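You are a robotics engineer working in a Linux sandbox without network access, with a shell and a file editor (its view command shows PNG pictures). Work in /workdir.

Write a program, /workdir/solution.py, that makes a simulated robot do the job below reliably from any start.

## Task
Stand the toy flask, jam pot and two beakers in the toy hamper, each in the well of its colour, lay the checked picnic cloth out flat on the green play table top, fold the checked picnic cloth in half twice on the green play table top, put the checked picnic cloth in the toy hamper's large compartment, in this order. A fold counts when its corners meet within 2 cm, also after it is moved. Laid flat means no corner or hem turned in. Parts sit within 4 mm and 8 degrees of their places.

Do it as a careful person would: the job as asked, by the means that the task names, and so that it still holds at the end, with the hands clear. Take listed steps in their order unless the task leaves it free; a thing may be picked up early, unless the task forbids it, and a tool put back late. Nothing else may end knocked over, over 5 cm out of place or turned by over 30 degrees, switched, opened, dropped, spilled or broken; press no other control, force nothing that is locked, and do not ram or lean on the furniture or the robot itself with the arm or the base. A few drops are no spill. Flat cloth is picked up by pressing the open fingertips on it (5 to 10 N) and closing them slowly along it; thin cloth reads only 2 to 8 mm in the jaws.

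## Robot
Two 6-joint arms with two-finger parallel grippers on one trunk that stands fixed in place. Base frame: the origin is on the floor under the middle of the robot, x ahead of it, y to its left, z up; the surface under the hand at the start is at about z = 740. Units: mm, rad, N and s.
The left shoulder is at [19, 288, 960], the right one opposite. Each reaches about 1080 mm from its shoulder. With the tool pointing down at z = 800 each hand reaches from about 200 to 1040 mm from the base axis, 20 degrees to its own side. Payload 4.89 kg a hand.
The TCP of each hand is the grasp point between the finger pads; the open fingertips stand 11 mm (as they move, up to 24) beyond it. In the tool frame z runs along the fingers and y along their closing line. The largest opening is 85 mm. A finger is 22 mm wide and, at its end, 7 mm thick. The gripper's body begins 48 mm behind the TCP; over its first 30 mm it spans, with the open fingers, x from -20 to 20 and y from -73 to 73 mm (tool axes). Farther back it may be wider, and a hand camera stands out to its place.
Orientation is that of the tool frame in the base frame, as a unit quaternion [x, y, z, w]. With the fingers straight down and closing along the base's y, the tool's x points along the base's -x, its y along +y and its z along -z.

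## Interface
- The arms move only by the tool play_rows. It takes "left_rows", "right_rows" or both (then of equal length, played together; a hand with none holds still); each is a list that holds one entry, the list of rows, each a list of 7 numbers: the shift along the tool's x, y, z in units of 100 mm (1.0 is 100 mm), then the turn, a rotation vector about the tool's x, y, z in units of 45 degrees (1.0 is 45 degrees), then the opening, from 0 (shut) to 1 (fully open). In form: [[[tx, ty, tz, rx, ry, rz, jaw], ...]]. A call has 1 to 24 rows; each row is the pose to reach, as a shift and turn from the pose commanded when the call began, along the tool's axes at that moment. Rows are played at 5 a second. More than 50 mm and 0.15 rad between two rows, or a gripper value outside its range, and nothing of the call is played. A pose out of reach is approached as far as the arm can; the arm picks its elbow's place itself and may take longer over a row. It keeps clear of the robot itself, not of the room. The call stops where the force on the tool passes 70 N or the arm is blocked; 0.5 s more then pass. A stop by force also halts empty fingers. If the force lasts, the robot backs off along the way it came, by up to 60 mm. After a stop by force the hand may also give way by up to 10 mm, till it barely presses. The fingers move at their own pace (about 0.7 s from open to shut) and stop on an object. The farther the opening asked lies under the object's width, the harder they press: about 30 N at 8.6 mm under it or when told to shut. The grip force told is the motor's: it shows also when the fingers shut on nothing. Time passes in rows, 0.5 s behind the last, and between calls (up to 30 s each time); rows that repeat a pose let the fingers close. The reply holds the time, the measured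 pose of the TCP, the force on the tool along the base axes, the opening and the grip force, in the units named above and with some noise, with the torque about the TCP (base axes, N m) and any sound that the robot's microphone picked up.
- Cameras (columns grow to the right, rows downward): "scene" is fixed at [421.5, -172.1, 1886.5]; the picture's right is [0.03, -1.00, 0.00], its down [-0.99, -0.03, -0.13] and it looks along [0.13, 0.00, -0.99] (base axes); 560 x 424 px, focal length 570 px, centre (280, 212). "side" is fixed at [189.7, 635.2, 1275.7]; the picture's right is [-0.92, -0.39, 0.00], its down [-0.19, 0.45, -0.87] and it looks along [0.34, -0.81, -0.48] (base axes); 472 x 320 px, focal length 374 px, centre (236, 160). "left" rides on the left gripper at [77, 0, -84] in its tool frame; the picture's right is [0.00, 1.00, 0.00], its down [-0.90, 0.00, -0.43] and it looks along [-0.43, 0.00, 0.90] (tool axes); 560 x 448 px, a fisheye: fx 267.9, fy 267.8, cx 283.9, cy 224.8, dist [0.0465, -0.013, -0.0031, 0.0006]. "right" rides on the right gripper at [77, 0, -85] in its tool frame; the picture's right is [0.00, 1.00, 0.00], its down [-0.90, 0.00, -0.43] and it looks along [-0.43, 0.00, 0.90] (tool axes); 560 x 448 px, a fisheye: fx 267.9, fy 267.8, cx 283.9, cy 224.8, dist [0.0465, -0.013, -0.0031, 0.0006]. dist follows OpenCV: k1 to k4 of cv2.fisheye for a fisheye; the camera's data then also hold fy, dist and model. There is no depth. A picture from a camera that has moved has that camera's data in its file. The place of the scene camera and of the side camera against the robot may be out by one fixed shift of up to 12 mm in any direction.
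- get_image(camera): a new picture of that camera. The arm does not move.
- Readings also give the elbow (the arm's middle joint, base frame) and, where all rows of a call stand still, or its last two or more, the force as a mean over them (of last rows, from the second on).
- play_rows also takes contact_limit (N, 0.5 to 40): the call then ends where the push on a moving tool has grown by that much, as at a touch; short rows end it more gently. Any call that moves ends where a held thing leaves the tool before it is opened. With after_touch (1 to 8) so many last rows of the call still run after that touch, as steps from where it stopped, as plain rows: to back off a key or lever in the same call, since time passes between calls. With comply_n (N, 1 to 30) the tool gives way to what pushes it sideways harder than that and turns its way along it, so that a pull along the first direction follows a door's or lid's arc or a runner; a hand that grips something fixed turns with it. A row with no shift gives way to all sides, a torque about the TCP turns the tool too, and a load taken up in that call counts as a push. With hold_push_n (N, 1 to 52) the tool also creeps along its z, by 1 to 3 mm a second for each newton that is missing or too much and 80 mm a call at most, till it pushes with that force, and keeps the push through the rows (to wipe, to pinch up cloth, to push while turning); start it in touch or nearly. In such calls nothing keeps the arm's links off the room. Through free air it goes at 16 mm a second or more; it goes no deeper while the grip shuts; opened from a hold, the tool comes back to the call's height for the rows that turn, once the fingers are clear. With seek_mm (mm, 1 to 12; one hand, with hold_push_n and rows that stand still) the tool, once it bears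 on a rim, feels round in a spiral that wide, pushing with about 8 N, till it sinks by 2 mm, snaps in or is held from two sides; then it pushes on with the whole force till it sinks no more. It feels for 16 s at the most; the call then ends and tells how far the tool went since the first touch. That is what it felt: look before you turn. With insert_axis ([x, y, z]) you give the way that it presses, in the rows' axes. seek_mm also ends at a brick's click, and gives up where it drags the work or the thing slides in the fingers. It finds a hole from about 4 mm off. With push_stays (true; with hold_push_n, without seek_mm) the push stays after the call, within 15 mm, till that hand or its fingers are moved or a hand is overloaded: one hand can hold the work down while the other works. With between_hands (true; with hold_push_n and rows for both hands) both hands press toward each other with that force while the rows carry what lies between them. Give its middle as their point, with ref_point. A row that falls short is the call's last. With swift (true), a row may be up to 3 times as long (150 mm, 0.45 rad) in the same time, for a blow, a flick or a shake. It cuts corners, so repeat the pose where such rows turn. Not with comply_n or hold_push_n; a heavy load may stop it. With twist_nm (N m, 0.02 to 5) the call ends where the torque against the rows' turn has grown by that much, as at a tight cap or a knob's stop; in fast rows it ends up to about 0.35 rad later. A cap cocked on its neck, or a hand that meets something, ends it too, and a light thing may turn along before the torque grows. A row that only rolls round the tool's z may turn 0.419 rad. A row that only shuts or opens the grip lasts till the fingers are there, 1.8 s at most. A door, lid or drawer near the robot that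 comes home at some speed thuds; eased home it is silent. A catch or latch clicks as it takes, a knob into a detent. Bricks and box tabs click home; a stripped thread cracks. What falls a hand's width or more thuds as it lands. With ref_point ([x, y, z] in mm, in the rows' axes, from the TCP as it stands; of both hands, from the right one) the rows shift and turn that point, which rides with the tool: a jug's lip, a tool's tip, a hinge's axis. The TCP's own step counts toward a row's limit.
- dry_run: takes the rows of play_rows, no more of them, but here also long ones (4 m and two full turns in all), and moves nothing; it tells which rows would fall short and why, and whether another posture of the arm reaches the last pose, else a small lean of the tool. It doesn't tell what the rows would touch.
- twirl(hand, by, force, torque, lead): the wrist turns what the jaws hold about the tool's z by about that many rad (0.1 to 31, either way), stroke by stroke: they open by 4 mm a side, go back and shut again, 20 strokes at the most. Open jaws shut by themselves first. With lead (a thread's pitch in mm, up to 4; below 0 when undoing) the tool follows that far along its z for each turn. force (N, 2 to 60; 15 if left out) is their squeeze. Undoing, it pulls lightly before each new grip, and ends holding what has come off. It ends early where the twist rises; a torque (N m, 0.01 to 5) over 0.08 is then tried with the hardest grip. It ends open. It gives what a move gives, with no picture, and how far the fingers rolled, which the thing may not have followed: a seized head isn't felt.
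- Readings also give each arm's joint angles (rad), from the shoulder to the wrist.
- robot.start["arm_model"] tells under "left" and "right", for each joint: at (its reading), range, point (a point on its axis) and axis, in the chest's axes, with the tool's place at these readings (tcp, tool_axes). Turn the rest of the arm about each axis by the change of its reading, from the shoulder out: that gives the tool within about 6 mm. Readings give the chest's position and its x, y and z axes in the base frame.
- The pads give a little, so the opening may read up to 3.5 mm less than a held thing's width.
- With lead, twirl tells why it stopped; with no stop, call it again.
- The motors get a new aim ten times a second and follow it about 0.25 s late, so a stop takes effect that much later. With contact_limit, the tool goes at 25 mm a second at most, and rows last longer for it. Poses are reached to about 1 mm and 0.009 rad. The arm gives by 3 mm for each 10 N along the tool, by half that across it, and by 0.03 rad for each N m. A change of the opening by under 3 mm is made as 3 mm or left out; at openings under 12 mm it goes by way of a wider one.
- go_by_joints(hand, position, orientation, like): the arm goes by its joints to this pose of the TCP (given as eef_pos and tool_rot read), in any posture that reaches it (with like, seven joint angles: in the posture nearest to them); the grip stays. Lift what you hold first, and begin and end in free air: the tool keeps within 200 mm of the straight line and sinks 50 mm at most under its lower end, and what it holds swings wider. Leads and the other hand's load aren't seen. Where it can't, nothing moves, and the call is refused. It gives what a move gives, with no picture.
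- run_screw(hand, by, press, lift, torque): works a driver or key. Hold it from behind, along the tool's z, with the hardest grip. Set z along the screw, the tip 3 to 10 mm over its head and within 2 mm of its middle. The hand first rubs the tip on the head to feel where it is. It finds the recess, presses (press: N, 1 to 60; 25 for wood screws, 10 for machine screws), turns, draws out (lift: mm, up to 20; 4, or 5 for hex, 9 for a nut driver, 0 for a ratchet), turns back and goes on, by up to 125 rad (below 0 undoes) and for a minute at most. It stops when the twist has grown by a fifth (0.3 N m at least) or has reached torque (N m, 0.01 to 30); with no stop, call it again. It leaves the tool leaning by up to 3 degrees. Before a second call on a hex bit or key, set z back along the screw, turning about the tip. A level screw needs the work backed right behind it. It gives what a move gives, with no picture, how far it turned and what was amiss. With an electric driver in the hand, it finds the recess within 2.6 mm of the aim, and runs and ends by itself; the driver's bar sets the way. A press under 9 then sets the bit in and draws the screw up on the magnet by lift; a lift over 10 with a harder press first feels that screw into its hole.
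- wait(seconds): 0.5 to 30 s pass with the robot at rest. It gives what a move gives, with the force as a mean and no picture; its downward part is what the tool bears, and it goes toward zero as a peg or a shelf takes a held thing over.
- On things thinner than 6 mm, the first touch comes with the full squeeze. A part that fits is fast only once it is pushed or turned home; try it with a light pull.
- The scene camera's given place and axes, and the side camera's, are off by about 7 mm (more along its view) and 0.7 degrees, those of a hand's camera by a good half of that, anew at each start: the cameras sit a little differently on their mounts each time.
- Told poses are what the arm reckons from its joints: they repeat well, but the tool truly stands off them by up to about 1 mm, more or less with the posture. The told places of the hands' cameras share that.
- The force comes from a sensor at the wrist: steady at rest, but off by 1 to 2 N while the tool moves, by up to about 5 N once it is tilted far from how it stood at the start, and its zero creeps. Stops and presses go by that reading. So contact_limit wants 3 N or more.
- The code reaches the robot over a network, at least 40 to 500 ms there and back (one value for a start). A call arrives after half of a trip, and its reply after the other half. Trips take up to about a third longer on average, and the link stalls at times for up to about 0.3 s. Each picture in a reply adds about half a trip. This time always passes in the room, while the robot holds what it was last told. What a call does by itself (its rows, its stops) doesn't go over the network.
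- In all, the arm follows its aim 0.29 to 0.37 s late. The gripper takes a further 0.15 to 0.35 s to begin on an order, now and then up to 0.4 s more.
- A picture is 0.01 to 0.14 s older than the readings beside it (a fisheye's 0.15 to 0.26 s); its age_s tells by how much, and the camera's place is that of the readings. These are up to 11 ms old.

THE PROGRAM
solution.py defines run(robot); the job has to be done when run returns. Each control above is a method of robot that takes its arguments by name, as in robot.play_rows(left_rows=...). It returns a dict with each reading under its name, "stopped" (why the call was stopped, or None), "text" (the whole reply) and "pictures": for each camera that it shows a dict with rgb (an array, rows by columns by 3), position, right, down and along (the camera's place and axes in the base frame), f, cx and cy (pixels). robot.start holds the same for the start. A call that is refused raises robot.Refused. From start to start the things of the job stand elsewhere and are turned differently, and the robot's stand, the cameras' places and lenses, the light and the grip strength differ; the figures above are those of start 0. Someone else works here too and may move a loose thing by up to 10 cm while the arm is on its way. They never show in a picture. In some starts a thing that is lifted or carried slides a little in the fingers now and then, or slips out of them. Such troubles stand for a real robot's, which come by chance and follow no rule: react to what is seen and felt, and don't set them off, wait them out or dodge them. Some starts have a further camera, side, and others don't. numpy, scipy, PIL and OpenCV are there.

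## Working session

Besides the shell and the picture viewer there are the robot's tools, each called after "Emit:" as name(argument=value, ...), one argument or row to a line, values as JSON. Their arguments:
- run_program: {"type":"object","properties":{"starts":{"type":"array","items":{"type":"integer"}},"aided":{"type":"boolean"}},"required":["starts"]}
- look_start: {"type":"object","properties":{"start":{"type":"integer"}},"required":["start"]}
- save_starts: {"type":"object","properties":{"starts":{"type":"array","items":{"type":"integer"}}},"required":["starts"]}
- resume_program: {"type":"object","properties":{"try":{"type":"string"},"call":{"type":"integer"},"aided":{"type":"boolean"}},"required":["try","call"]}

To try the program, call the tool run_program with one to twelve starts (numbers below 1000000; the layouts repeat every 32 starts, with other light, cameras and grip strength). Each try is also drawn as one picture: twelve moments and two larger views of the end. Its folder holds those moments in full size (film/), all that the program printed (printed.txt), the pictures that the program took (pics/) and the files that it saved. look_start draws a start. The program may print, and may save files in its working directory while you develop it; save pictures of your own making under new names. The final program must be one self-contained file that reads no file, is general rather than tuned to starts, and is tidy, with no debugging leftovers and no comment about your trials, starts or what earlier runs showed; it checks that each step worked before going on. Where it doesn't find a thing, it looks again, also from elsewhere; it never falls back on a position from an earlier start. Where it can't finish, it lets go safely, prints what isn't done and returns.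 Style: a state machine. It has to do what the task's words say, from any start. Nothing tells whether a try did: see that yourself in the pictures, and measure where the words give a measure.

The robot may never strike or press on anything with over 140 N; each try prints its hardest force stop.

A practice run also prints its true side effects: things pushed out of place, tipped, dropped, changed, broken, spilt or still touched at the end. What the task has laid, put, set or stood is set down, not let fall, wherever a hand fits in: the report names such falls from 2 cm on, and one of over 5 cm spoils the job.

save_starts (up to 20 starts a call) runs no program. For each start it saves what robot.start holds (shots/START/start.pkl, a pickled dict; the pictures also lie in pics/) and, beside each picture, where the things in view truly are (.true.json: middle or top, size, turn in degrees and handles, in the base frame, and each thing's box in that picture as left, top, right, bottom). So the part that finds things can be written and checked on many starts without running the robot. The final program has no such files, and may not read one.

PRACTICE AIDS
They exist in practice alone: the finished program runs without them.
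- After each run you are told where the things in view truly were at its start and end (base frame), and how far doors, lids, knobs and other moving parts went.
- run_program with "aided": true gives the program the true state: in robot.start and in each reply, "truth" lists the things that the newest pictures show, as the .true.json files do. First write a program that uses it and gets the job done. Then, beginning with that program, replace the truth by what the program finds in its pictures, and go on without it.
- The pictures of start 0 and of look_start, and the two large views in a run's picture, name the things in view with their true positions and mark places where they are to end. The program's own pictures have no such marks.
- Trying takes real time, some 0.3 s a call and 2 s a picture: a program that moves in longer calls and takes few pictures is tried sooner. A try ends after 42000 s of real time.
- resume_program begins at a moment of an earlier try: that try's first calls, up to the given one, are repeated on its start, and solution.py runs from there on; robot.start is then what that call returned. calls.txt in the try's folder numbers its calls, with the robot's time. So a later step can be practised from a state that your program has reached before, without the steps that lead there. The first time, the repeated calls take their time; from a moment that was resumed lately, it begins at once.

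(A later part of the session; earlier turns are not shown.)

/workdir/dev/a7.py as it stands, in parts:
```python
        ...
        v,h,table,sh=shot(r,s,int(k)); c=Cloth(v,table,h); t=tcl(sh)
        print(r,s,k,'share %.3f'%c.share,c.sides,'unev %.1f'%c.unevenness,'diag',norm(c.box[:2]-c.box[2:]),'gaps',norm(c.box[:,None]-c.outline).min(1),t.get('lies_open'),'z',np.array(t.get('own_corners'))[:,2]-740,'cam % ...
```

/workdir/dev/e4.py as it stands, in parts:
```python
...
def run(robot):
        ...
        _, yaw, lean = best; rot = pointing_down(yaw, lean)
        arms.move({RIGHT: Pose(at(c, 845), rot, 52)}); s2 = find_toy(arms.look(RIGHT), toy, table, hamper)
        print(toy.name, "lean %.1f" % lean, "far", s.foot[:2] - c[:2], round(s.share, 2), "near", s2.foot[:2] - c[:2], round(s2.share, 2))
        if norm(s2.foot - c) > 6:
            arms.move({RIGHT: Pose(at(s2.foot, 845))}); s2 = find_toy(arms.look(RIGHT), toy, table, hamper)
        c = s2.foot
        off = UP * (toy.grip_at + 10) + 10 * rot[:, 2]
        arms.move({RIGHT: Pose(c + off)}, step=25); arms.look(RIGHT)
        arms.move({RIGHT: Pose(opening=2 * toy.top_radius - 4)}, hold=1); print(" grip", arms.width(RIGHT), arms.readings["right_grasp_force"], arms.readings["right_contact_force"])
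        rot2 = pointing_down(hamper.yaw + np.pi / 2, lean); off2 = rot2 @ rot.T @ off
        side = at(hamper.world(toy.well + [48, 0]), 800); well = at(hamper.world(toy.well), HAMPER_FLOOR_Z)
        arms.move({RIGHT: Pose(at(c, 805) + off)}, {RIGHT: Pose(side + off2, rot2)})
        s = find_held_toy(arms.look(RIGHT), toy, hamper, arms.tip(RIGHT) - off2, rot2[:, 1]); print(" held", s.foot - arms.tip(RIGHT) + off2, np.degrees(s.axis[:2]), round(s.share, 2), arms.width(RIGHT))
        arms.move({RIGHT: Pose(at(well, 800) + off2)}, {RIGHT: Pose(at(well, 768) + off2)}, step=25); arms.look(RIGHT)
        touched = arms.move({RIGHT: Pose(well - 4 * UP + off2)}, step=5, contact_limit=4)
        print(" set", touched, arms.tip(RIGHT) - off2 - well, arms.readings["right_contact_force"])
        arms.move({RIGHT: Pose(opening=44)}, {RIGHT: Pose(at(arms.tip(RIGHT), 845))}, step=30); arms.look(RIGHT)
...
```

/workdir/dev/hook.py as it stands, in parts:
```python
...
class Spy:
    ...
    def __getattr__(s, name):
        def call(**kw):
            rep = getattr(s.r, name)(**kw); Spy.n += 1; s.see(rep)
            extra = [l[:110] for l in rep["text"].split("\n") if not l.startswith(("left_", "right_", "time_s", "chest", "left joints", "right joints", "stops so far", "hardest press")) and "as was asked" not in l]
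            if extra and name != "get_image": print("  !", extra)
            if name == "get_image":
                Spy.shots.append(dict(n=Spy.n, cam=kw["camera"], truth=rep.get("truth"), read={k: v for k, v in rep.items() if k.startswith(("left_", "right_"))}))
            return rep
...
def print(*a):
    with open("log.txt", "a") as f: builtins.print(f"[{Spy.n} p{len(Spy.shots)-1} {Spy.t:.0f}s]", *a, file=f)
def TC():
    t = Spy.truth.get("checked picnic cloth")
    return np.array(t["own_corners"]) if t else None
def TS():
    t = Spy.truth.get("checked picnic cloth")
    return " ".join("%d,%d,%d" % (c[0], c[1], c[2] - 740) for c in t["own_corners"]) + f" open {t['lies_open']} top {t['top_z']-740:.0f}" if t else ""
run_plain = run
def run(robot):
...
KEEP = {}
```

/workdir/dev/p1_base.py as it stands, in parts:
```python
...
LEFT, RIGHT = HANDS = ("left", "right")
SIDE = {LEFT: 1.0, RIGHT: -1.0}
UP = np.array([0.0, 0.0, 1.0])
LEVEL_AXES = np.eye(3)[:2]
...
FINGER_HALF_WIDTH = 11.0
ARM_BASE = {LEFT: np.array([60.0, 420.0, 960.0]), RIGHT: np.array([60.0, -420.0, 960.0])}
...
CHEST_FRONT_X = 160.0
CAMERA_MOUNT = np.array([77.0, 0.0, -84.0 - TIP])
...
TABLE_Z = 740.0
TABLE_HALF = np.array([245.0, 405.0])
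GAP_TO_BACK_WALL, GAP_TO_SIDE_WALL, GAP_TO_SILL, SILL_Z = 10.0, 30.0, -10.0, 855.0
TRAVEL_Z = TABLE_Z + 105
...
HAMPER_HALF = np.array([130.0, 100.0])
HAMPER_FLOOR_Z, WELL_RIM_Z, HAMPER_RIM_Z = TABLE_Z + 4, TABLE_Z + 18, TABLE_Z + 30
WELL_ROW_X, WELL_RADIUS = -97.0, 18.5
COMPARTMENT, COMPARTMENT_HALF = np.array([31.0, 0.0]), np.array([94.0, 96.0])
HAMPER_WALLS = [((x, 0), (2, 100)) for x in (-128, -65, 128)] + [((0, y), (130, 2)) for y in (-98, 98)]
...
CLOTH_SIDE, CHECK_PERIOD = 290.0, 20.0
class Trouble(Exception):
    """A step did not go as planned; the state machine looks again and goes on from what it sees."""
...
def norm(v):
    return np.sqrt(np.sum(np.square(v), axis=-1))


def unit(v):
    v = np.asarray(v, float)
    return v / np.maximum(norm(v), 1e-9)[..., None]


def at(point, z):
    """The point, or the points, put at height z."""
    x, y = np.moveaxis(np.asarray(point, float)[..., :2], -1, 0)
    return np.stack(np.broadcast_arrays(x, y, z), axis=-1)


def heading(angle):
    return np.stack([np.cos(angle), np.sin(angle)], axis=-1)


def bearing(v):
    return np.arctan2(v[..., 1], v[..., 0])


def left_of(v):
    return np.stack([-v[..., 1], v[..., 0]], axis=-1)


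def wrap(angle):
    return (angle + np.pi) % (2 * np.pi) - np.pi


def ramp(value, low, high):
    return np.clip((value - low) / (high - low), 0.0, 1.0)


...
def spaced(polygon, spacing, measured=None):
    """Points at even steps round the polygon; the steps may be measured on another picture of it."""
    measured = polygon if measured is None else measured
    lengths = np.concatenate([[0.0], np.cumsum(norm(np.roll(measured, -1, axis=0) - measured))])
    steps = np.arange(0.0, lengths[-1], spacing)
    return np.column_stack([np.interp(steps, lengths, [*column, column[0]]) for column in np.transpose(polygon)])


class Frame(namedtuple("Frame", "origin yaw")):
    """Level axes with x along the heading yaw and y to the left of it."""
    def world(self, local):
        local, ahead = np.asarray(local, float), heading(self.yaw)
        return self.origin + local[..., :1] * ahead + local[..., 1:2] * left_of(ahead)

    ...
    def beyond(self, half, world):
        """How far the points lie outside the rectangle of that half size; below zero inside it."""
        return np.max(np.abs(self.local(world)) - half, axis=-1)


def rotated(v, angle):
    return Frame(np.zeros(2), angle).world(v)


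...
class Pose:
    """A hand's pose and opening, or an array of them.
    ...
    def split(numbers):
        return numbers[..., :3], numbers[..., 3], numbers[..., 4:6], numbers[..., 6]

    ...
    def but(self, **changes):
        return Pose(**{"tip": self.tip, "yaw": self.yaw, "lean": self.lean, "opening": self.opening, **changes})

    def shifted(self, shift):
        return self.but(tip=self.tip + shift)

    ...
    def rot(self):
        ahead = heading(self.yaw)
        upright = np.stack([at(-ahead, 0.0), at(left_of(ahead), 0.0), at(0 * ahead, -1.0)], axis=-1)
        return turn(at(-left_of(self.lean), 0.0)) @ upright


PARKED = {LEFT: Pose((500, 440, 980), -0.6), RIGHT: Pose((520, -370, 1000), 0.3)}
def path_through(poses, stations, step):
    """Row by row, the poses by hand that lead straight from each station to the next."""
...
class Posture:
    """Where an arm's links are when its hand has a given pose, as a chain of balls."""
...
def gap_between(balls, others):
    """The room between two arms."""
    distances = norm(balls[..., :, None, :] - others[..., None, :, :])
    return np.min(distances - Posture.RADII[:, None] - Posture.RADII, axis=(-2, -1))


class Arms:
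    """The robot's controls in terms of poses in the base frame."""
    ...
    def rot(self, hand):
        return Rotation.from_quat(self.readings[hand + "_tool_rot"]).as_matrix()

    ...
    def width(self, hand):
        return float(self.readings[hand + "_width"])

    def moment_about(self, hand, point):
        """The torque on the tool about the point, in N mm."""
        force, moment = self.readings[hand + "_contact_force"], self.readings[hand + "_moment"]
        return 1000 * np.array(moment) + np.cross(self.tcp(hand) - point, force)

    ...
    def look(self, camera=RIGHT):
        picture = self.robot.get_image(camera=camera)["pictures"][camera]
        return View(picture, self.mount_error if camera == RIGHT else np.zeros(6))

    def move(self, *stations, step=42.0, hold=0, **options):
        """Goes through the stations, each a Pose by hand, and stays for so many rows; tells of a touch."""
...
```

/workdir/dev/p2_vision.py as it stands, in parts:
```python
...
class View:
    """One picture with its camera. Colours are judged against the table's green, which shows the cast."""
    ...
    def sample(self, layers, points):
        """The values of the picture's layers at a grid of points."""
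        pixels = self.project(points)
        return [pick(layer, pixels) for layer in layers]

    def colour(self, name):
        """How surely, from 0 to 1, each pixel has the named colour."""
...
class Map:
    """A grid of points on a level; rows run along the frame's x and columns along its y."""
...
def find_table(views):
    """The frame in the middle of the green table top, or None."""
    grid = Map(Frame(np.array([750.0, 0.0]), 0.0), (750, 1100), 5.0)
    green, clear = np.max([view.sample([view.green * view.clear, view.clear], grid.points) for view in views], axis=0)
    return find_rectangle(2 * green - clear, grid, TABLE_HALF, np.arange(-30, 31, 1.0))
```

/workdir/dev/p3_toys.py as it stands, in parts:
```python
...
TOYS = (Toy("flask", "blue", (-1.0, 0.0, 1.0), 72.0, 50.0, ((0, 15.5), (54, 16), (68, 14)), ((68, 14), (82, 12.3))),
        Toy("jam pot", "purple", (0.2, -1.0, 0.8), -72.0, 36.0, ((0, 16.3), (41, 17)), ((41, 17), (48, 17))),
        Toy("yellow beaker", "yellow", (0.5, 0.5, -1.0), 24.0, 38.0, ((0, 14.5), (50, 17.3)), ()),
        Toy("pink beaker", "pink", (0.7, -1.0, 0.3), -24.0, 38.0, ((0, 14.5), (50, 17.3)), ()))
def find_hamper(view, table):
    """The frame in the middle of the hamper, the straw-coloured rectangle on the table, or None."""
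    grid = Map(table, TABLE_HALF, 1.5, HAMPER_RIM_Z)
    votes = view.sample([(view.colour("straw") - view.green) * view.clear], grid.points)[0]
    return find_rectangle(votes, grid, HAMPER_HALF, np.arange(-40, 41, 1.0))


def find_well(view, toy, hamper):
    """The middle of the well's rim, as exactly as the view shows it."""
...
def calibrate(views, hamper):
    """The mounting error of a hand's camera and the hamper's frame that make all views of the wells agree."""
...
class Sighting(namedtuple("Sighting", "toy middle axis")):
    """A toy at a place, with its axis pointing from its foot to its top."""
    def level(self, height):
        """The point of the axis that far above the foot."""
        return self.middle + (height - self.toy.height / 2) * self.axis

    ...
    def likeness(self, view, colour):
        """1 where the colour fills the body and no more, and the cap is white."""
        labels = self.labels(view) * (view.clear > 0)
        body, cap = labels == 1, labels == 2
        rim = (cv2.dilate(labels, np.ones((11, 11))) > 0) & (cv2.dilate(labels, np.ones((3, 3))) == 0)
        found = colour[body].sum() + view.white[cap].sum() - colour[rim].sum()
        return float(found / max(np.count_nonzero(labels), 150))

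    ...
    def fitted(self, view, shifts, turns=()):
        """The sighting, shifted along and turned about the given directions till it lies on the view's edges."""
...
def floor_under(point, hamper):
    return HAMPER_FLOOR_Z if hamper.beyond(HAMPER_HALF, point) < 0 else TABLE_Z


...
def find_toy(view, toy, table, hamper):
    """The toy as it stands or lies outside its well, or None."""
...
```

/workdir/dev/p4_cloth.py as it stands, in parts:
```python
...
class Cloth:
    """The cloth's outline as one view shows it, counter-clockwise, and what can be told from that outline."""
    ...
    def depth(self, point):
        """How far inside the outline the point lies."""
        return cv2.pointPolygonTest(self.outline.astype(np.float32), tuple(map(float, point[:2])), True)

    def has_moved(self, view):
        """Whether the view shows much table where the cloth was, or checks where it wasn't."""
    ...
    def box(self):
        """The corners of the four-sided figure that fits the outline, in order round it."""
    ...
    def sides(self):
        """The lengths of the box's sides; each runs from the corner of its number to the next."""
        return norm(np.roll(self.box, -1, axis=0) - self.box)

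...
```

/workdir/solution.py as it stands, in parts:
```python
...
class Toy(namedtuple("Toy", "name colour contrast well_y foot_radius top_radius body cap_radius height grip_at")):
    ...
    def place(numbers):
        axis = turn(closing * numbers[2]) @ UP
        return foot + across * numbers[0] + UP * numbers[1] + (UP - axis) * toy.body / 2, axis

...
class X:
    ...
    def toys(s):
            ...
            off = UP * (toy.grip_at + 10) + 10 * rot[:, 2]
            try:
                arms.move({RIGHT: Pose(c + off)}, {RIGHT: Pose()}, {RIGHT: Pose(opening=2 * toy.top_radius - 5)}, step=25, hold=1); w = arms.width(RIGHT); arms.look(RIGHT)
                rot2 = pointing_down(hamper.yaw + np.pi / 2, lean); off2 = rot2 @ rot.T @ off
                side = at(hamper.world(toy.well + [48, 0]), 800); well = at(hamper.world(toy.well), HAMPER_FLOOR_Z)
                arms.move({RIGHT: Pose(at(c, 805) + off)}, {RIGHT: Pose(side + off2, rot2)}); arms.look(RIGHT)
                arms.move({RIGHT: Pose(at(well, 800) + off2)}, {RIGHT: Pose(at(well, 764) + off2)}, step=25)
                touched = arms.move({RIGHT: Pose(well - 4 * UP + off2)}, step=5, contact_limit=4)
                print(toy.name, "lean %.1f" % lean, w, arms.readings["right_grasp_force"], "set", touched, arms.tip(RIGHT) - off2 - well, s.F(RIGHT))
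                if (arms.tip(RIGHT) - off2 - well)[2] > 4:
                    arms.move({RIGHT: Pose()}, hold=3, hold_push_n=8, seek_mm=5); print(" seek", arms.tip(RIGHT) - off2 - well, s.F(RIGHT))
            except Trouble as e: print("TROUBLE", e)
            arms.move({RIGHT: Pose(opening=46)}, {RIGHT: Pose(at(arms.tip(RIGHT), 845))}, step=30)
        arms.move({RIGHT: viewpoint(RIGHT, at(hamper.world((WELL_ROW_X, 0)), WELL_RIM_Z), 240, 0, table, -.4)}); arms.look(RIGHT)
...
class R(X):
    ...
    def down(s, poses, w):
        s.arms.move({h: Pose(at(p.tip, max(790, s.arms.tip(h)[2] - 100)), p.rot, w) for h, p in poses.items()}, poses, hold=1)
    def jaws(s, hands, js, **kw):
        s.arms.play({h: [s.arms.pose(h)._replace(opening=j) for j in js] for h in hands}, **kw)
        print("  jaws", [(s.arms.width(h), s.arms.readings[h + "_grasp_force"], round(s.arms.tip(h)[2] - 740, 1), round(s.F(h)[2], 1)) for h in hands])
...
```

View /workdir/dev/m.png

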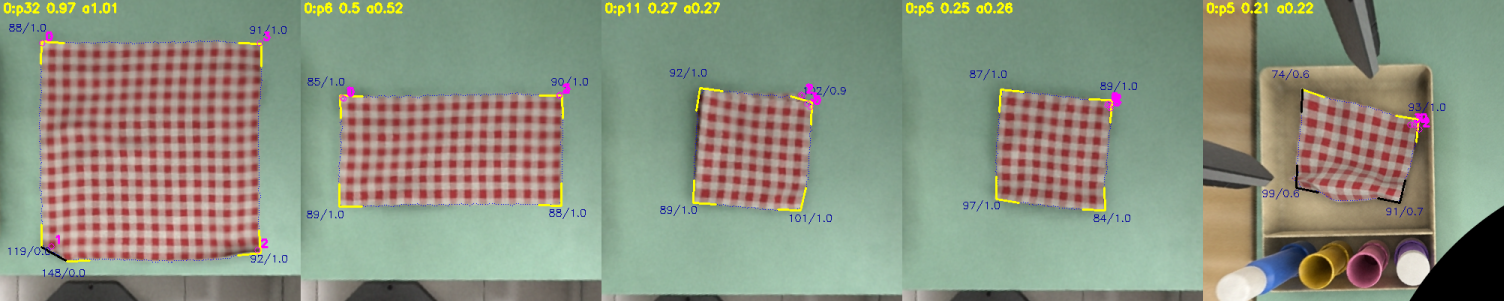

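```bash
cd /workdir/dev && cat > p5_plan.py <<'E'


# ---------------------------------------------------------------------------------------- planning

Site = namedtuple("Site", "point outward cost")
Grip = namedtuple("Grip", "pose outward cost")
Plan = namedtuple("Plan", "grips carry lay swing goal cost")


class Room:
    """What the arms have to keep clear of, and poses and ways that do so."""

    SPARE = 4.0
    LEANS = np.arange(-0.8, 0.81, 0.1)

    def __init__(self, table, hamper):
        self.table, self.hamper = table, hamper
        self.loose, self.stood = {}, []

    def in_well(self, toy):
        return Sighting(toy, at(self.hamper.world(toy.well), HAMPER_FLOOR_Z + toy.height / 2), UP)

    def slack(self, hand, pose):
        """How far the arm is, in this pose, from its limits and from anything in the room."""
        posture = Posture(hand, pose)
        balls, index = posture.balls, np.arange(len(Posture.RADII))
        (x, y), z = np.moveaxis(self.table.local(balls), -1, 0), balls[..., 2]
        gaps = [TABLE_HALF[0] + GAP_TO_BACK_WALL - x,
                TABLE_HALF[1] + y + np.where(z - Posture.RADII > SILL_Z, GAP_TO_SIDE_WALL, GAP_TO_SILL),
                np.where(index < Posture.FINGERTIPS, np.inf, z - TABLE_Z),
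                np.where(index < Posture.HAND_AND_WRIST, balls[..., 0] - CHEST_FRONT_X, np.inf)]
        local = self.hamper.local(balls)
        blocks = [(norm(np.maximum(np.abs(local - middle) - half, 0)), HAMPER_RIM_Z) for middle, half in HAMPER_WALLS]
        for thing in [*self.loose.values(), *map(self.in_well, self.stood)]:
            toy = thing.toy
            radius, rise = (toy.radius, toy.height / 2) if thing.upright else (toy.height / 2, toy.radius)
            blocks.append((np.maximum(norm((balls - thing.middle)[..., :2]) - radius, 0), thing.middle[2] + rise))
        gaps += [np.hypot(beside, np.maximum(z - top, 0)) for beside, top in blocks]
        return np.minimum(posture.slack, np.min(np.min(gaps, axis=0) - Posture.RADII, axis=-1))

    def reaching(self, hand, pose):
        """The pose, leaned no more than it takes to reach it and clear the walls."""
        if self.slack(hand, pose) >= 2 * self.SPARE:
            return pose
        leaned = pose.but(lean=pose.lean + self.extra_leans(hand, pose.tip))
        return leaned[np.argmax(np.minimum(self.slack(hand, leaned), 2 * self.SPARE))]

    def extra_leans(self, hand, point):
        away = bearing(point - ARM_BASE[hand])
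        ways = heading(np.array([away, self.table.yaw - np.pi / 4, self.table.yaw - np.pi / 2, away + np.pi]))
        return (np.arange(0.0, 1.21, 0.1)[:, None, None] * ways).reshape(-1, 2)

    def viewpoint(self, target, distance, yaw=0.1, aslant=0.1):
        """A pose from which the right hand's camera sees the target."""
        poses = Pose(target, yaw, self.extra_leans(RIGHT, target))
        poses = poses.shifted(-poses.rot @ (distance * unit([-aslant, 0.0, 1.0]) + CAMERA_MOUNT))
        return poses[np.argmax(np.minimum(self.slack(RIGHT, poses), 2 * self.SPARE))]

    def is_clear(self, poses, stations):
        """Whether the way through the stations is free; arms that start in a tight spot may not go deeper."""
        path = path_through(poses, [{}, *stations], 25.0)
        gap = gap_between(*(Posture(hand, path[hand]).balls for hand in HANDS)) - self.SPARE
        slacks = [gap, *(self.slack(hand, path[hand]) for hand in HANDS)]
        return all(slack.min() >= min(0.0, slack[0] - 2) for slack in slacks)

    def way(self, poses, goals, height):
        """Stations that take the hands up, across at the height and down to their goals without meeting."""
        park = {hand: {hand: PARKED[hand].but(opening=poses[hand].opening)} for hand in HANDS}
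        single = {hand: {hand: goals[hand]} if hand in goals else {} for hand in HANDS}
        for legs in ([goals], [single[RIGHT], single[LEFT]], [single[LEFT], single[RIGHT]],
                     [park[LEFT], single[RIGHT], single[LEFT]], [park[RIGHT], single[LEFT], single[RIGHT]],
                     [{**park[LEFT], **park[RIGHT]}, goals]):
            now, stations = dict(poses), []
            for leg in filter(None, legs):
                for part in (0.0, 0.5, 1.0):
                    between = {hand: Pose(*Pose.split(now[hand].numbers * (1 - part) + goal.numbers * part))
                               for hand, goal in leg.items()}
                    stations.append({hand: self.reaching(hand, pose.shifted(UP * max(height - pose.tip[2], 0)))
                                     for hand, pose in between.items()})
                stations.append(leg)
                now.update(leg)
            if self.is_clear(poses, stations):
                return stations
        return None

    def level_poses(self, hand, point, yaw, opening):
        """Poses whose level jaws touch down at the point, and a cost for each: endless where it isn't free."""
        leans = self.LEANS[:, None] * heading(yaw)
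        ahead, rise = 8 * unit(leans) * ramp(norm(leans), 0.0, 0.2)[:, None], FINGER_HALF_WIDTH * np.sin(norm(leans))
        poses = Pose(point + at(ahead, rise), yaw, leans, opening)
        return poses, np.where(self.slack(hand, poses) >= self.SPARE, norm(leans) + norm(leans) ** 2, np.inf)

    def side_by_side(self, choices):
        """The cheapest poses, out of each hand's choices, that keep clear of each other, and their cost."""
        costs = sum(np.ix_(*(cost for _, cost in choices.values())))
        if len(choices) == 2 and np.isfinite(costs.min()):
            one, other = (Posture(hand, poses).balls for hand, (poses, _) in choices.items())
            costs = np.where(gap_between(one[:, None], other) >= 4 * self.SPARE, costs, np.inf)
        best = np.unravel_index(costs.argmin(), costs.shape)
        return {hand: poses[index] for (hand, (poses, _)), index in zip(choices.items(), best)}, costs.min()

    def grips(self, sites, opening):
        """The ways for the hands to pinch, each at one of its sites, cheapest first."""
        choices = {hand: [] for hand in sites}
        for hand in sites:
            for site, flip in product(sites[hand], (-0.5, 0.5)):
                away = bearing(site.point - ARM_BASE[hand])
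                yaw = away + wrap(site.outward + flip * np.pi - away)
                poses, costs = self.level_poses(hand, site.point, yaw, opening)
                if np.isfinite(costs.min()) and self.table.beyond(TABLE_HALF, site.point) < -18:
                    choices[hand].append((site, (poses, costs + site.cost + 0.02 * abs(yaw - away))))
        ways = []
        for chosen in product(*choices.values()):
            poses, cost = self.side_by_side({hand: choice for hand, (_, choice) in zip(sites, chosen)})
            if np.isfinite(cost):
                ways.append({hand: Grip(poses[hand], site.outward, cost / len(sites))
                             for hand, (site, _) in zip(sites, chosen)})
        return sorted(ways, key=lambda way: sum(grip.cost for grip in way.values()))

    def places(self, footprint, tips, run, lead):
        """Frames, each with a cost, in which a cloth of that footprint fits on the table and the tips reach."""
        origins = Map(self.table, TABLE_HALF, 12.0).points[..., :2].reshape(-1, 1, 2)
        border, places = spaced(footprint, 30.0), []
        for yaw in self.table.yaw + np.radians(np.arange(-180, 180, 15)):
            points = origins + rotated(np.vstack([border, footprint]), yaw)
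            crowding = np.maximum(self.table.beyond(TABLE_HALF - 30, points), -self.hamper.beyond(HAMPER_HALF + 45, points))
            cost = (np.maximum(crowding.max(axis=1), 0) / 30) ** 2 + 0.25 * abs(wrap(yaw - lead))
            cost += norm(points.mean(axis=1) - HANDY_PLACE) / 500
            for (hand, tip), back in product(tips.items(), (0, run)):
                spots = origins[:, 0] + rotated(tip - (back, 0), yaw)
                distance, (x, y) = norm(spots - ARM_BASE[hand][:2]), self.table.local(spots).T
                cost += 0.3 * ramp(distance, 950, 1090) if back else ramp(distance, 900, 1050)
                cost[(distance > (1090 if back else 1040)) | (x > TABLE_HALF[0] - 45) | (y < 70 - TABLE_HALF[1])] = np.inf
            for _ in range(3):
                best = cost.argmin()
                places.append((cost[best], Frame(origins[best, 0], yaw)))
                cost[norm(origins[:, 0] - origins[best]) < 30] = np.inf
        return [place for place in places if place[0] < 5]

    def carrying(self, grips, start, goal, slope, widen):
        """The plan that takes the pinched cloth from the start frame to the goal frame, or None."""
        swing = wrap(goal.yaw - start.yaw)
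        floor, (run, top) = floor_under(goal.origin, self.hamper), slope[0]
        spots = {hand: start.local(grip.pose.tip) for hand, grip in grips.items()}
        wide = {hand: spot + (0, np.sign(spot[1]) * widen / 2) for hand, spot in spots.items()}
        choices = {}
        for hand, grip in grips.items():
            yaw = grip.pose.yaw + swing
            poses = Pose(at(goal.world(wide[hand]), floor + slope[-1][1] + FINGER_HALF_WIDTH * np.sin(np.abs(self.LEANS))),
                         yaw, self.LEANS[:, None] * heading(yaw), 0.0)
            cost = 0.5 * norm(poses.lean) + 0.6 * norm(poses.lean - rotated(grip.pose.lean, swing))
            choices[hand] = poses, np.where(self.slack(hand, poses.but(opening=40.0)) >= 1, cost, np.inf)
        ends, cost = self.side_by_side(choices)
        if np.isinf(cost):
            return None
        carry = []
        for part in np.linspace(0, 1, 5):
            frame = Frame(start.origin + (goal.world((-run, 0)) - start.origin) * part, start.yaw + swing * part)
            carry.append({hand: self.reaching(hand, Pose(
                at(frame.world(spots[hand]), floor + top), grip.pose.yaw + swing * part,
                rotated(grip.pose.lean * (1 - part) + rotated(ends[hand].lean, -swing) * part, swing * part), 0.0))
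                for hand, grip in grips.items()})
        lay = [{hand: self.reaching(hand, end.but(tip=at(goal.world(wide[hand] - (back, 0)), floor + height)))
                for hand, end in ends.items()} for back, height in slope[:-1]] + [ends]
        if not self.is_clear({**PARKED, **{hand: grip.pose for hand, grip in grips.items()}}, carry + lay):
            return None
        return Plan(grips, carry, lay, swing, goal, cost)

    def plan(self, ways, start, places, slope, widen=0.0):
        """The cheapest plan out of the ways to grip and the places to lay the cloth, or None."""
        tries = []
        for grips, (cost, goal) in product(ways, places):
            swing = wrap(goal.yaw - start.yaw)
            line = bearing(grips[RIGHT].pose.tip - grips[LEFT].pose.tip) + swing if len(grips) == 2 else -1.0
            rolls = [bearing(goal.origin - ARM_BASE[hand][:2]) - grip.pose.yaw - swing for hand, grip in grips.items()]
            if -2.6 < line < 0.6 and np.max(np.abs(rolls)) < np.pi:
                tries.append((cost + sum(grip.cost for grip in grips.values()) + 0.1 * abs(swing), grips, goal))
        best, failures = None, Counter()
        for cost, grips, goal in sorted(tries, key=lambda entry: entry[0]):
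            if best and cost > best.cost - 0.15 or sum(failures.values()) > 160:
                break
            if failures[id(grips)] < 12 and failures[id(goal)] < 4:
                plan = self.carrying(grips, start, goal, slope, widen)
                if plan and (not best or cost + plan.cost < best.cost):
                    best = plan._replace(cost=cost + plan.cost)
                failures.update((id(grips), id(goal)))
        return best

    def plan_on_table(self, ways, start, hold):
        """The cheapest plan that lays the cloth on the table; a shorter slope is taken where room is short."""
        plans = []
        for share, cost in ((1.0, 0.0), (0.82, 0.5)):
            if ways and not any(plan.cost < 1.5 for plan in plans):
                slope = np.array(hold.slope) * (share, 1.0)
                tips = {hand: start.local(grip.pose.tip) for hand, grip in ways[0].items()}
                tips = {hand: tip + (0, np.sign(tip[1]) * hold.widen / 2) for hand, tip in tips.items()}
                places = self.places(np.array(hold.footprint), tips, slope[0, 0], self.table.yaw + hold.lead)
                plan = self.plan(ways, start, places, slope, hold.widen)
                plans += [plan._replace(cost=plan.cost + cost)] if plan else []
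        return min(plans, key=lambda plan: plan.cost, default=None)


# A hold tells how the cloth comes down. Its frame lies at the held corner, hem or fold, with x the way that it
# is drawn; the slope lists the tips' distances back from the end and their heights.
Hold = namedtuple("Hold", "footprint slope lead widen", defaults=(np.pi, 0.0))
HANDY_PLACE = np.array([620.0, -100.0])
CORNER_HOLD = Hold([(20, 0), (-260, 100), (-390, 0), (-260, -100)], [(430, 400), (40, 36), (-8, 22), (0, 6)], 2.0)
FOLD_SLOPE = [(200, 150), (200, 124), (140, 98), (60, 48), (0, 5)]
PACK_SLOPE = [(120, 168), (120, 104), (84, 78), (36, 40), (0, 7)]


def hem_hold(span, widen, surer_side=0.0):
    """Both hands on one edge. Held wider than a side, the cloth comes down askew, beyond the truer corner."""
    skew = np.arccos(min(CLOTH_SIDE / span, 1.0))
    left, right = (span / 2 + CLOTH_SIDE * np.sin(skew) * (0.7 if way * surer_side > 0 else 0.0) for way in (1, -1))
    back = 20 - CLOTH_SIDE
    slope = [(330, 310), (320, 265), (170, 135), (40, 30), (-8, 22), (0, 6)]
    return Hold([(20, -span / 2), (20, span / 2), (back, left), (back, -right)], slope, widen=widen)


def fold_hold(width):
    return Hold([(5, -width / 2), (5, width / 2), (-CLOTH_SIDE / 2, width / 2), (-CLOTH_SIDE / 2, -width / 2)], FOLD_SLOPE)


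def corner_sites(cloth, corner, hamper, lead):
    """Where to pinch with both fingertips on the cloth next to a corner: across either edge, or along the middle."""
    middle, sites = unit(corner.sides.sum(axis=0)), []
    for inward in (*(unit(middle - side * (side @ middle)) for side in corner.sides), middle):
        if inward is middle:
            spots, cost = corner.point + np.arange(34, 50, 3)[:, None] * middle, 0.5 * ramp(corner.angle, 0.9, 1.4)
        else:
            along = unit(middle - inward * (inward @ middle))
            spots, cost = corner.point + 27 * inward + np.arange(12, 40, 3)[:, None] * along, 0.0
        for index, spot in enumerate(spots):
            if cloth.depth(spot + 26 * inward) > 7 and cloth.depth(spot - 22 * inward) > 2:
                cost += 0.12 * index + 0.4 * (1 + inward @ heading(lead))
                sites.append(Site(at(spot, floor_under(spot, hamper) + 5), bearing(-inward), cost))
                break
    return sites
E
cat > p6_job.py <<'E'


# ---------------------------------------------------------------------------------------- the job

class State(Enum):
    SURVEY = "find the table and the hamper"
    STAND_TOYS = "stand the toys in their wells"
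    LAY_FLAT = "lay the cloth out flat"
    FOLD_ONCE = "fold the cloth in half"
    FOLD_TWICE = "fold the cloth in half again"
    PACK = "put the cloth in the hamper"
    CHECK = "make sure that the hamper is packed"
    DONE = "done"


class HeldToy(namedtuple("HeldToy", "toy foot axis")):
    """A toy in the right hand: its foot and its axis in the tool's axes, from the tip."""

    @classmethod
    def of(cls, sighting, pose):
        return cls(sighting.toy, (sighting.level(0) - pose.tip) @ pose.rot, sighting.axis @ pose.rot)

    def seen_from(self, pose):
        axis = pose.rot @ self.axis
        return Sighting(self.toy, pose.tip + pose.rot @ self.foot + axis * self.toy.height / 2, axis)

    def standing(self, foot, yaw):
        """The hand's pose, or poses, that hold the toy upright with its foot there."""
        pose = Pose(foot, yaw, np.arctan2(-self.axis[0], -self.axis[2]) * heading(yaw), 2 * self.toy.radius - 5)
        return pose.shifted(-pose.rot @ self.foot)


class Job:
    """The state machine: each state's method looks, acts once and returns the next state."""

    MOST_VISITS = {State.SURVEY: 5, State.STAND_TOYS: 24, State.LAY_FLAT: 24}
    TOY_CARRY_Z = TABLE_Z + 63
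    PINCH_OPENING = 46.0

    def __init__(self, robot):
        self.arms = Arms(robot)
        self.first_views = [View(picture, np.zeros(6)) for name, picture in robot.start["pictures"].items() if name != "side"]
        self.room = self.cloth = self.cloth_place = None
        self.toy_taken_at = None
        self.lead = np.pi
        self.tried, self.shares = [], []
        self.visits = Counter()

    def work(self):
        state = State.SURVEY
        while state is not State.DONE:
            self.visits[state] += 1
            if self.visits[state] > self.MOST_VISITS.get(state, 8):
                break
            print("==", state.name)  #DBG
            try:
                state = getattr(self, state.name.lower())()
            except Trouble as trouble:
                print(f"While trying to {state.value}: {trouble}")
                self.let_go()
        self.let_go()
        return state

    # ------------------------------------------------------------------------------------ moving about

    def travel(self, goals, height=TRAVEL_Z):
        stations = self.room.way(self.arms.poses(), goals, height)
        if stations is None:
            raise Trouble("there is no free way for the hands")
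        self.arms.move(*stations)

    def look_at(self, point, *viewpoint):
        self.travel({LEFT: PARKED[LEFT], RIGHT: self.room.viewpoint(point, *viewpoint)})
        return self.arms.look()

    def lift(self, hands, height, opening):
        """Opens the hands and draws them back along their fingers."""
        poses = {hand: pose.but(opening=opening) for hand, pose in self.arms.poses(hands).items()}
        self.arms.move(poses, {}, {hand: pose.shifted(-height * pose.rot[:, 2]) for hand, pose in poses.items()}, step=20)

    def let_go(self):
        """Puts down whatever the hands hold and takes them out of the way."""
        self.cloth = None
        for step in (self.put_toy_back, self.put_cloth_down, self.open_hands, lambda: self.travel(PARKED)):
            try:
                if self.room:
                    step()
            except Trouble as trouble:
                print(f"While letting go: {trouble}")

    def open_hands(self):
        shut = [hand for hand in HANDS if self.arms.asked[hand] < 40]
        if shut:
            self.lift(shut, 20, 44.0)

    # ------------------------------------------------------------------------------------ the room

    def survey(self):
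        """Finds the table and the hamper, and from the wells how the right camera sits on its mount."""
        views, self.first_views = self.first_views or [self.arms.look(name) for name in ("scene", *HANDS)], None
        table = find_table(views)
        hampers = [(view, find_hamper(view, table)) for view in views] if table else []
        hampers = [(norm(view.position - at(found.origin, TABLE_Z)), found) for view, found in hampers if found]
        if not hampers:
            self.arms.move({hand: pose.shifted((-25, 25, 25)) for hand, pose in self.arms.poses().items()})
            raise Trouble("the table and the hamper are not in sight")
        self.room = room = Room(table, min(hampers, key=lambda entry: entry[0])[1])
        sights = []
        for spot, distance, yaw in (((WELL_ROW_X, 0), 215, -0.4), ((WELL_ROW_X, 0), 215, 1.9), ((0, -60), 340, 1.57)):
            view = self.look_at(at(room.hamper.world(spot), WELL_RIM_Z), distance + 15 * (self.visits[State.SURVEY] - 1), yaw)
            room.hamper = find_hamper(view, table) or room.hamper
            sights.append((view, room.hamper))
        self.arms.mount_error, room.hamper = calibrate(sights, room.hamper)
        KEEP.update(cal=self.arms.mount_error, hamper=tuple(room.hamper))  #DBG
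        return State.STAND_TOYS

    def follow_hamper(self, view):
        """Takes over the hamper's place from a view from above; tells whether it has been moved far."""
        room = self.room
        seen = find_hamper(view, room.table)
        if seen is None:
            raise Trouble("the hamper is not in sight")
        far = norm(seen.origin - room.hamper.origin) + 100 * abs(seen.yaw - room.hamper.yaw) > 8
        if far:
            room.hamper = seen
        wells = [(find_well(view, toy, room.hamper), room.hamper.world(toy.well)) for toy in TOYS if toy not in room.stood]
        shifts = [found[:2] - expected for found, expected in wells if found is not None]
        print("hamper", seen.origin - room.hamper.origin, far, np.round(shifts, 1).tolist())  #DBG
        if shifts and norm(np.median(shifts, axis=0)) > 1.6:
            room.hamper = Frame(room.hamper.origin + np.median(shifts, axis=0), room.hamper.yaw)
        return far

    # ------------------------------------------------------------------------------------ the toys

    def stand_toys(self):
        waiting = [toy for toy in TOYS if toy not in self.room.stood]
        if not waiting:
            return State.LAY_FLAT
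        toy = min(waiting, key=lambda toy: self.visits[toy] // 4)
        self.visits[toy] += 1
        if toy not in self.room.loose:
            self.search_toy(toy)
        elif self.room.loose[toy].upright:
            self.put_in_well(self.room.loose.pop(toy))
        else:
            self.stand_up(self.room.loose.pop(toy))
        return State.STAND_TOYS

    def search_toy(self, wanted):
        """Looks from one place after another till the toy is seen, noting the other toys on the way."""
        room = self.room
        room.loose = {}
        for spot, yaw, aslant in (((20, -180), 1.57, 0.42), ((0, 0), 0.1, 0.1), ((40, -180), 0.0, 0.42), ((190, -40), 0.0, 0.3),
                                  ((-40, -420), 0.0, 0.3), ((180, -420), 0.0, 0.3), ((0, 0), 1.57, 0.42)):
            view = self.look_at(at(room.hamper.world(spot), WELL_RIM_Z), 330, yaw, aslant)
            if aslant < 0.2:
                self.follow_hamper(view)
                room.stood += [toy for toy in TOYS if toy not in room.stood and self.is_in_well(toy, view)]
            found = [find_toy(view, toy, room.table, room.hamper) for toy in TOYS if toy not in (*room.stood, *room.loose)]
            room.loose.update({sighting.toy: sighting for sighting in found if sighting})
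            if wanted in (*room.stood, *room.loose):
                return
        raise Trouble(f"the {wanted.name} is not in sight")

    def is_in_well(self, toy, view):
        expected = self.room.in_well(toy)
        seen = expected.fitted(view, LEVEL_AXES)
        print("in well", toy.name, norm(seen.middle - expected.middle).round(1), round(seen.likeness(view, view.colour(toy.colour)), 2))  #DBG
        return norm(seen.middle - expected.middle) < 5 and seen.likeness(view, view.colour(toy.colour)) > 0.6

    def toy_grip(self, sighting, feet, yaws):
        """The best pose to take the toy in, and the foot and yaw out of those given at which it can then stand."""
        room, toy = self.room, sighting.toy
        away = bearing(sighting.middle - ARM_BASE[RIGHT])
        turns = np.arange(-2.4, 2.5, 0.2) if sighting.upright else wrap(bearing(sighting.axis) - away + np.array([0, np.pi]))
        yaw, lean = (grid.ravel() for grid in np.meshgrid(away + turns, np.arange(-1.1, 1.11, 0.1)))
        grips = Pose(sighting.level(toy.grip_at), yaw, lean[:, None] * heading(yaw), 2 * toy.radius + 18)
        grips = grips.shifted((10 if sighting.upright else 6) * grips.rot[..., 2])
        slack = np.minimum(room.slack(RIGHT, grips), room.slack(RIGHT, grips.shifted(70 * UP)))
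        ideal = np.zeros(2) if sighting.upright else -np.pi / 4 * sighting.axis[:2]
        costs = 2 * norm(grips.lean - ideal) + 0.1 * np.abs(yaw - yaws[0]) - ramp(slack, 0, 15)
        for index in sorted(np.flatnonzero(slack > 0), key=costs.__getitem__)[:80]:
            ends = HeldToy.of(sighting, grips[index]).standing(feet[:, None], yaws)
            free = np.minimum(room.slack(RIGHT, ends.shifted(4 * UP)), room.slack(RIGHT, ends.shifted(60 * UP))) > 0
            if free.any():
                foot, turned = np.argwhere(free)[0]
                return grips[index], feet[foot], yaws[turned]
        raise Trouble(f"the {toy.name} can't be reached")

    def take_toy(self, sighting, feet, yaws):
        """Takes the toy, looking again from above it and once more before the jaws shut."""
        arms, toy = self.arms, sighting.toy
        for _ in range(3):
            grip, foot, yaw = self.toy_grip(sighting, feet, yaws)
            self.travel({RIGHT: grip.shifted(UP * (toy.height - toy.grip_at + 35))})
            seen, sighting = sighting, find_toy(arms.look(), toy, self.room.table, self.room.hamper)
            if sighting is None or sighting.upright != seen.upright:
                raise Trouble(f"the {toy.name} is not where it was")
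            if norm(sighting.level(0) - seen.level(0)) < 5:
                break
        grip = grip.shifted(sighting.middle - seen.middle)
        touched = arms.move({RIGHT: grip.but(tip=at(grip.tip, arms.pose(RIGHT).tip[2] - 10))}, {RIGHT: grip}, contact_limit=6)
        view = arms.look()
        seen = sighting.fitted(view, LEVEL_AXES)
        print("take", toy.name, "lean %.1f" % norm(grip.lean), seen.middle - sighting.middle, round(seen.likeness(view, view.colour(toy.colour)), 2))  #DBG
        if touched or norm(seen.middle - sighting.middle) > 4 or seen.likeness(view, view.colour(toy.colour)) < 0.5:
            raise Trouble(f"the {toy.name} is not between the jaws")
        self.toy_taken_at = grip.but(opening=2 * toy.radius - 5)
        arms.move({RIGHT: self.toy_taken_at}, hold=2)
        if abs(arms.width(RIGHT) - 2 * toy.radius) > 3.8:
            raise Trouble(f"the jaws did not shut on the {toy.name}")
        return HeldToy.of(seen.fitted(arms.look(), LEVEL_AXES), arms.pose(RIGHT)), foot, yaw

    def after_sliding(self, held, view):
        """The held toy as it now sits in the jaws."""
        pose = self.arms.pose(RIGHT)
        seen = held.seen_from(pose).fitted(view, np.eye(3), pose.rot[:, 1])
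        if seen.likeness(view, view.colour(held.toy.colour)) < 0.4:
            raise Trouble(f"the {held.toy.name} has shifted in the jaws")
        now = HeldToy.of(seen, pose)
        print("slid", now.foot - held.foot, (now.axis - held.axis)[0] * 57 // 1)  #DBG
        return now if norm((now.foot - held.foot) / (2.0, 2.0, 3.0)) > 1 else held

    def put_in_well(self, sighting):
        arms, room, toy = self.arms, self.room, sighting.toy
        yaws = room.hamper.yaw + np.array([1.57, 1.3, 1.85, -1.57])
        held, _, yaw = self.take_toy(sighting, room.in_well(toy).level(0)[None], yaws)
        for _ in range(3):
            beside = held.standing(at(room.hamper.world(toy.well + (48, 0)), self.TOY_CARRY_Z), yaw)
            self.travel({RIGHT: room.reaching(RIGHT, beside)}, beside.tip[2])
            view = arms.look()
            if not self.follow_hamper(view):
                break
        held = self.after_sliding(held, view)
        aim = room.hamper.world(toy.well)
        above = [{RIGHT: held.standing(at(aim, self.TOY_CARRY_Z), yaw)}]
        for _ in range(6):
            arms.move(*above, {RIGHT: held.standing(at(aim, WELL_RIM_Z + 8), yaw)}, step=25, hold=1)
            free = arms.moment_about(RIGHT, held.seen_from(arms.pose(RIGHT)).level(0))
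            arms.move({RIGHT: held.standing(at(aim, HAMPER_FLOOR_Z - 6), yaw)}, step=5, contact_limit=4)
            foot = held.seen_from(arms.pose(RIGHT)).level(0)
            print("set", toy.name, foot - at(aim, HAMPER_FLOOR_Z))  #DBG
            if foot[2] < HAMPER_FLOOR_Z + 7:
                break
            # It stands on the rim: the torque tells on which side.
            arms.move(arms.poses([RIGHT]), hold=4, hold_push_n=6)
            print("rim", left_of(arms.moment_about(RIGHT, foot) - free), arms.readings["right_contact_force"])  #DBG
            aim = aim - 1.4 * unit(left_of(arms.moment_about(RIGHT, foot) - free))
            above = [{RIGHT: arms.pose(RIGHT).shifted(8 * UP)}]
        else:
            raise Trouble(f"the {toy.name} does not go into its well")
        self.release_toy()
        if self.is_in_well(toy, arms.look()):
            room.stood.append(toy)

    def stand_up(self, sighting):
        """Takes a toy that has fallen over and stands it on a bare part of the table."""
        room = self.room
        view = self.look_at(sighting.middle, 260)
        sighting = find_toy(view, sighting.toy, room.table, room.hamper)
        if sighting is None or sighting.upright:
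            return
        grid = Map(room.table, TABLE_HALF - 20, 5.0)
        bare = np.pad(view.sample([view.green], grid.points)[0] > 0.5, 1).astype(np.uint8)
        spots = grid.points[::5, ::5][cv2.distanceTransform(bare, cv2.DIST_L2, 3)[1:-1:5, 1:-1:5] * grid.pitch > 45]
        spots = spots[np.argsort(norm(spots - sighting.middle))[:12]]
        held, foot, yaw = self.take_toy(sighting, spots, np.array([0.0, 0.6, -0.6, 1.2, -1.2, 1.8, -1.8, 2.4, -2.4]))
        self.travel({RIGHT: held.standing(foot + 25 * UP, yaw)}, TRAVEL_Z + 15)
        self.toy_taken_at = self.after_sliding(held, self.arms.look()).standing(foot, yaw)
        self.put_toy_back()

    def put_toy_back(self):
        place, self.toy_taken_at = self.toy_taken_at, None
        if place and self.arms.width(RIGHT) > place.opening + 1:
            if norm((self.arms.pose(RIGHT).tip - place.tip)[:2]) > 15:
                self.travel({RIGHT: place.shifted(20 * UP)}, TRAVEL_Z + 15)
            self.arms.move({RIGHT: place.shifted(6 * UP)}, {RIGHT: place.shifted(-8 * UP)}, step=5, contact_limit=4)
            self.release_toy()

    def release_toy(self):
        self.toy_taken_at = None
        pose = self.arms.pose(RIGHT).but(opening=self.arms.width(RIGHT) + 9)
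        self.arms.move({RIGHT: pose}, {}, {RIGHT: pose.shifted(60 * UP)}, step=25)

    # ------------------------------------------------------------------------------------ handling the cloth

    def see_cloth(self, distance=440):
        """The cloth as it lies now, seen whole from above."""
        room = self.room
        spots = [room.table.world(spot) for spot in ((-40, -150), (0, 130), (100, -250), (-150, -250), (150, 200))]
        for spot in spots if self.cloth is None else ():
            for _ in range(3):
                view = self.look_at(at(spot if self.cloth_place is None else self.cloth_place, TABLE_Z), distance)
                cloth = Cloth(view, room.table, room.hamper)
                self.cloth_place = cloth.centre if cloth.seen else None
                print("SEE", TS(), *(("share %.2f" % cloth.share, cloth.whole, cloth.sides.round(), "unev %.1f" % cloth.unevenness) if cloth.seen else ()))  #DBG
                if not cloth.seen or cloth.whole:
                    break
                distance += 40
            if cloth.seen:
                self.cloth = cloth
                break
        if self.cloth is None:
            raise Trouble("the cloth is not in sight")
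        return self.cloth

    def holding(self):
        return [hand for hand in HANDS if self.arms.asked[hand] == 0 and self.arms.width(hand) > 0.4]

    def pinch(self, grips, push=6):
        """Presses the open fingertips on the cloth and shuts them slowly, so that a ridge rises between them."""
        arms, cloth, self.cloth = self.arms, self.cloth, None
        poses = {hand: grip.pose for hand, grip in grips.items()}
        self.travel(poses)
        if cloth.unevenness < 12 and cloth.has_moved(arms.look()):
            raise Trouble("the cloth has been moved")
        for extra in (0, 8):
            opening = max(pose.opening for pose in poses.values()) + extra
            if extra:
                arms.move(*({hand: pose.but(opening=opening).shifted(rise * UP) for hand, pose in poses.items()}
                            for rise in (10, 10, 0)))
            openings = [opening] * 4 + list(np.arange(opening - 6, 11, -6)) + [0.0] * 3
            now = arms.poses(poses)
            arms.move(*({hand: now[hand].but(opening=jaw) for hand in now} for jaw in openings), hold_push_n=push + extra / 4)
            print("pinched", [(hand[0], arms.width(hand), round(arms.pose(hand).tip[2] - 740, 1), round(float(norm(poses[hand].lean)), 1), round(grips[hand].cost, 1)) for hand in poses])  #DBG
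            poses = {hand: pose for hand, pose in poses.items() if hand not in self.holding()}
            if not poses:
                return
        raise Trouble("the pinch missed the cloth")

    def carry(self, stations, step):
        self.arms.move(*stations, step=step, hold=1)
        if len(self.holding()) < len(stations[0]):
            raise Trouble("the cloth has slipped out of the jaws")

    def smooth_out(self, outward, stroke):
        """Opens the jaws while they press on the cloth, which spreads the ridge; the hands give way outward."""
        poses = self.arms.poses(outward)
        openings = np.array([0, 0, 0, 14, 21, 28, 35, 42, 48, 48])
        self.arms.move(*({hand: pose.but(opening=jaw).shifted(at(stroke * jaw / openings[-1] * heading(outward[hand]), 0))
                          for hand, pose in poses.items()} for jaw in openings), hold_push_n=4)
        self.lift(outward, 40, openings[-1])

    def lay(self, plan):
        self.lead = plan.goal.yaw
        self.arms.move(*plan.lay[:-1], step=30)
        self.arms.move(plan.lay[-1], step=8)
        SNAP(self, "laid")  #DBG
        self.smooth_out({hand: grip.outward + plan.swing for hand, grip in plan.grips.items()}, 22)

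    def lay_by_one_hand(self, hand):
        pose = self.arms.pose(hand)
        outward = min(pose.yaw + np.array([-0.5, 0.5]) * np.pi, key=lambda angle: abs(wrap(angle - self.lead)))
        start = Frame(pose.tip[:2] + 30 * heading(self.lead), self.lead)
        plan = self.room.plan_on_table([{hand: Grip(pose, outward, 0.0)}], start, CORNER_HOLD)
        if plan is None:
            raise Trouble("there is no room to lay the cloth")
        self.carry(plan.carry, 38)
        self.lay(plan)

    def put_cloth_down(self):
        """Lays down cloth that hangs from a hand; the other hand lets go of it first."""
        hands = [hand for hand in self.holding() if self.arms.pose(hand).tip[2] > HAMPER_RIM_Z]
        if hands:
            other = LEFT if hands[-1] == RIGHT else RIGHT
            self.lift([other], 20, 44.0)
            self.travel({other: PARKED[other]})
            self.lay_by_one_hand(hands[-1])

    # ------------------------------------------------------------------------------------ laying it flat

    def lay_flat(self):
        cloth = self.see_cloth()
        if self.is_flat(cloth):
            self.shares = []
            return State.FOLD_ONCE
        self.shares.append(cloth.share)
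        stuck = len(self.shares) > 3 and max(self.shares[-3:]) < min(self.shares[-4] + 0.05, 0.85)
        best = (-np.inf,)
        for promise, corners in sorted(self.choices(cloth, stuck), key=lambda choice: -choice[0]):
            if promise > best[0]:
                for plan in self.spreading_plans(cloth, corners):
                    best = max(best, (promise - 0.25 * plan.cost, plan, corners), key=lambda entry: entry[0])
        if len(best) == 1:
            raise Trouble("no corner of the cloth can be reached")
        _, plan, corners = best
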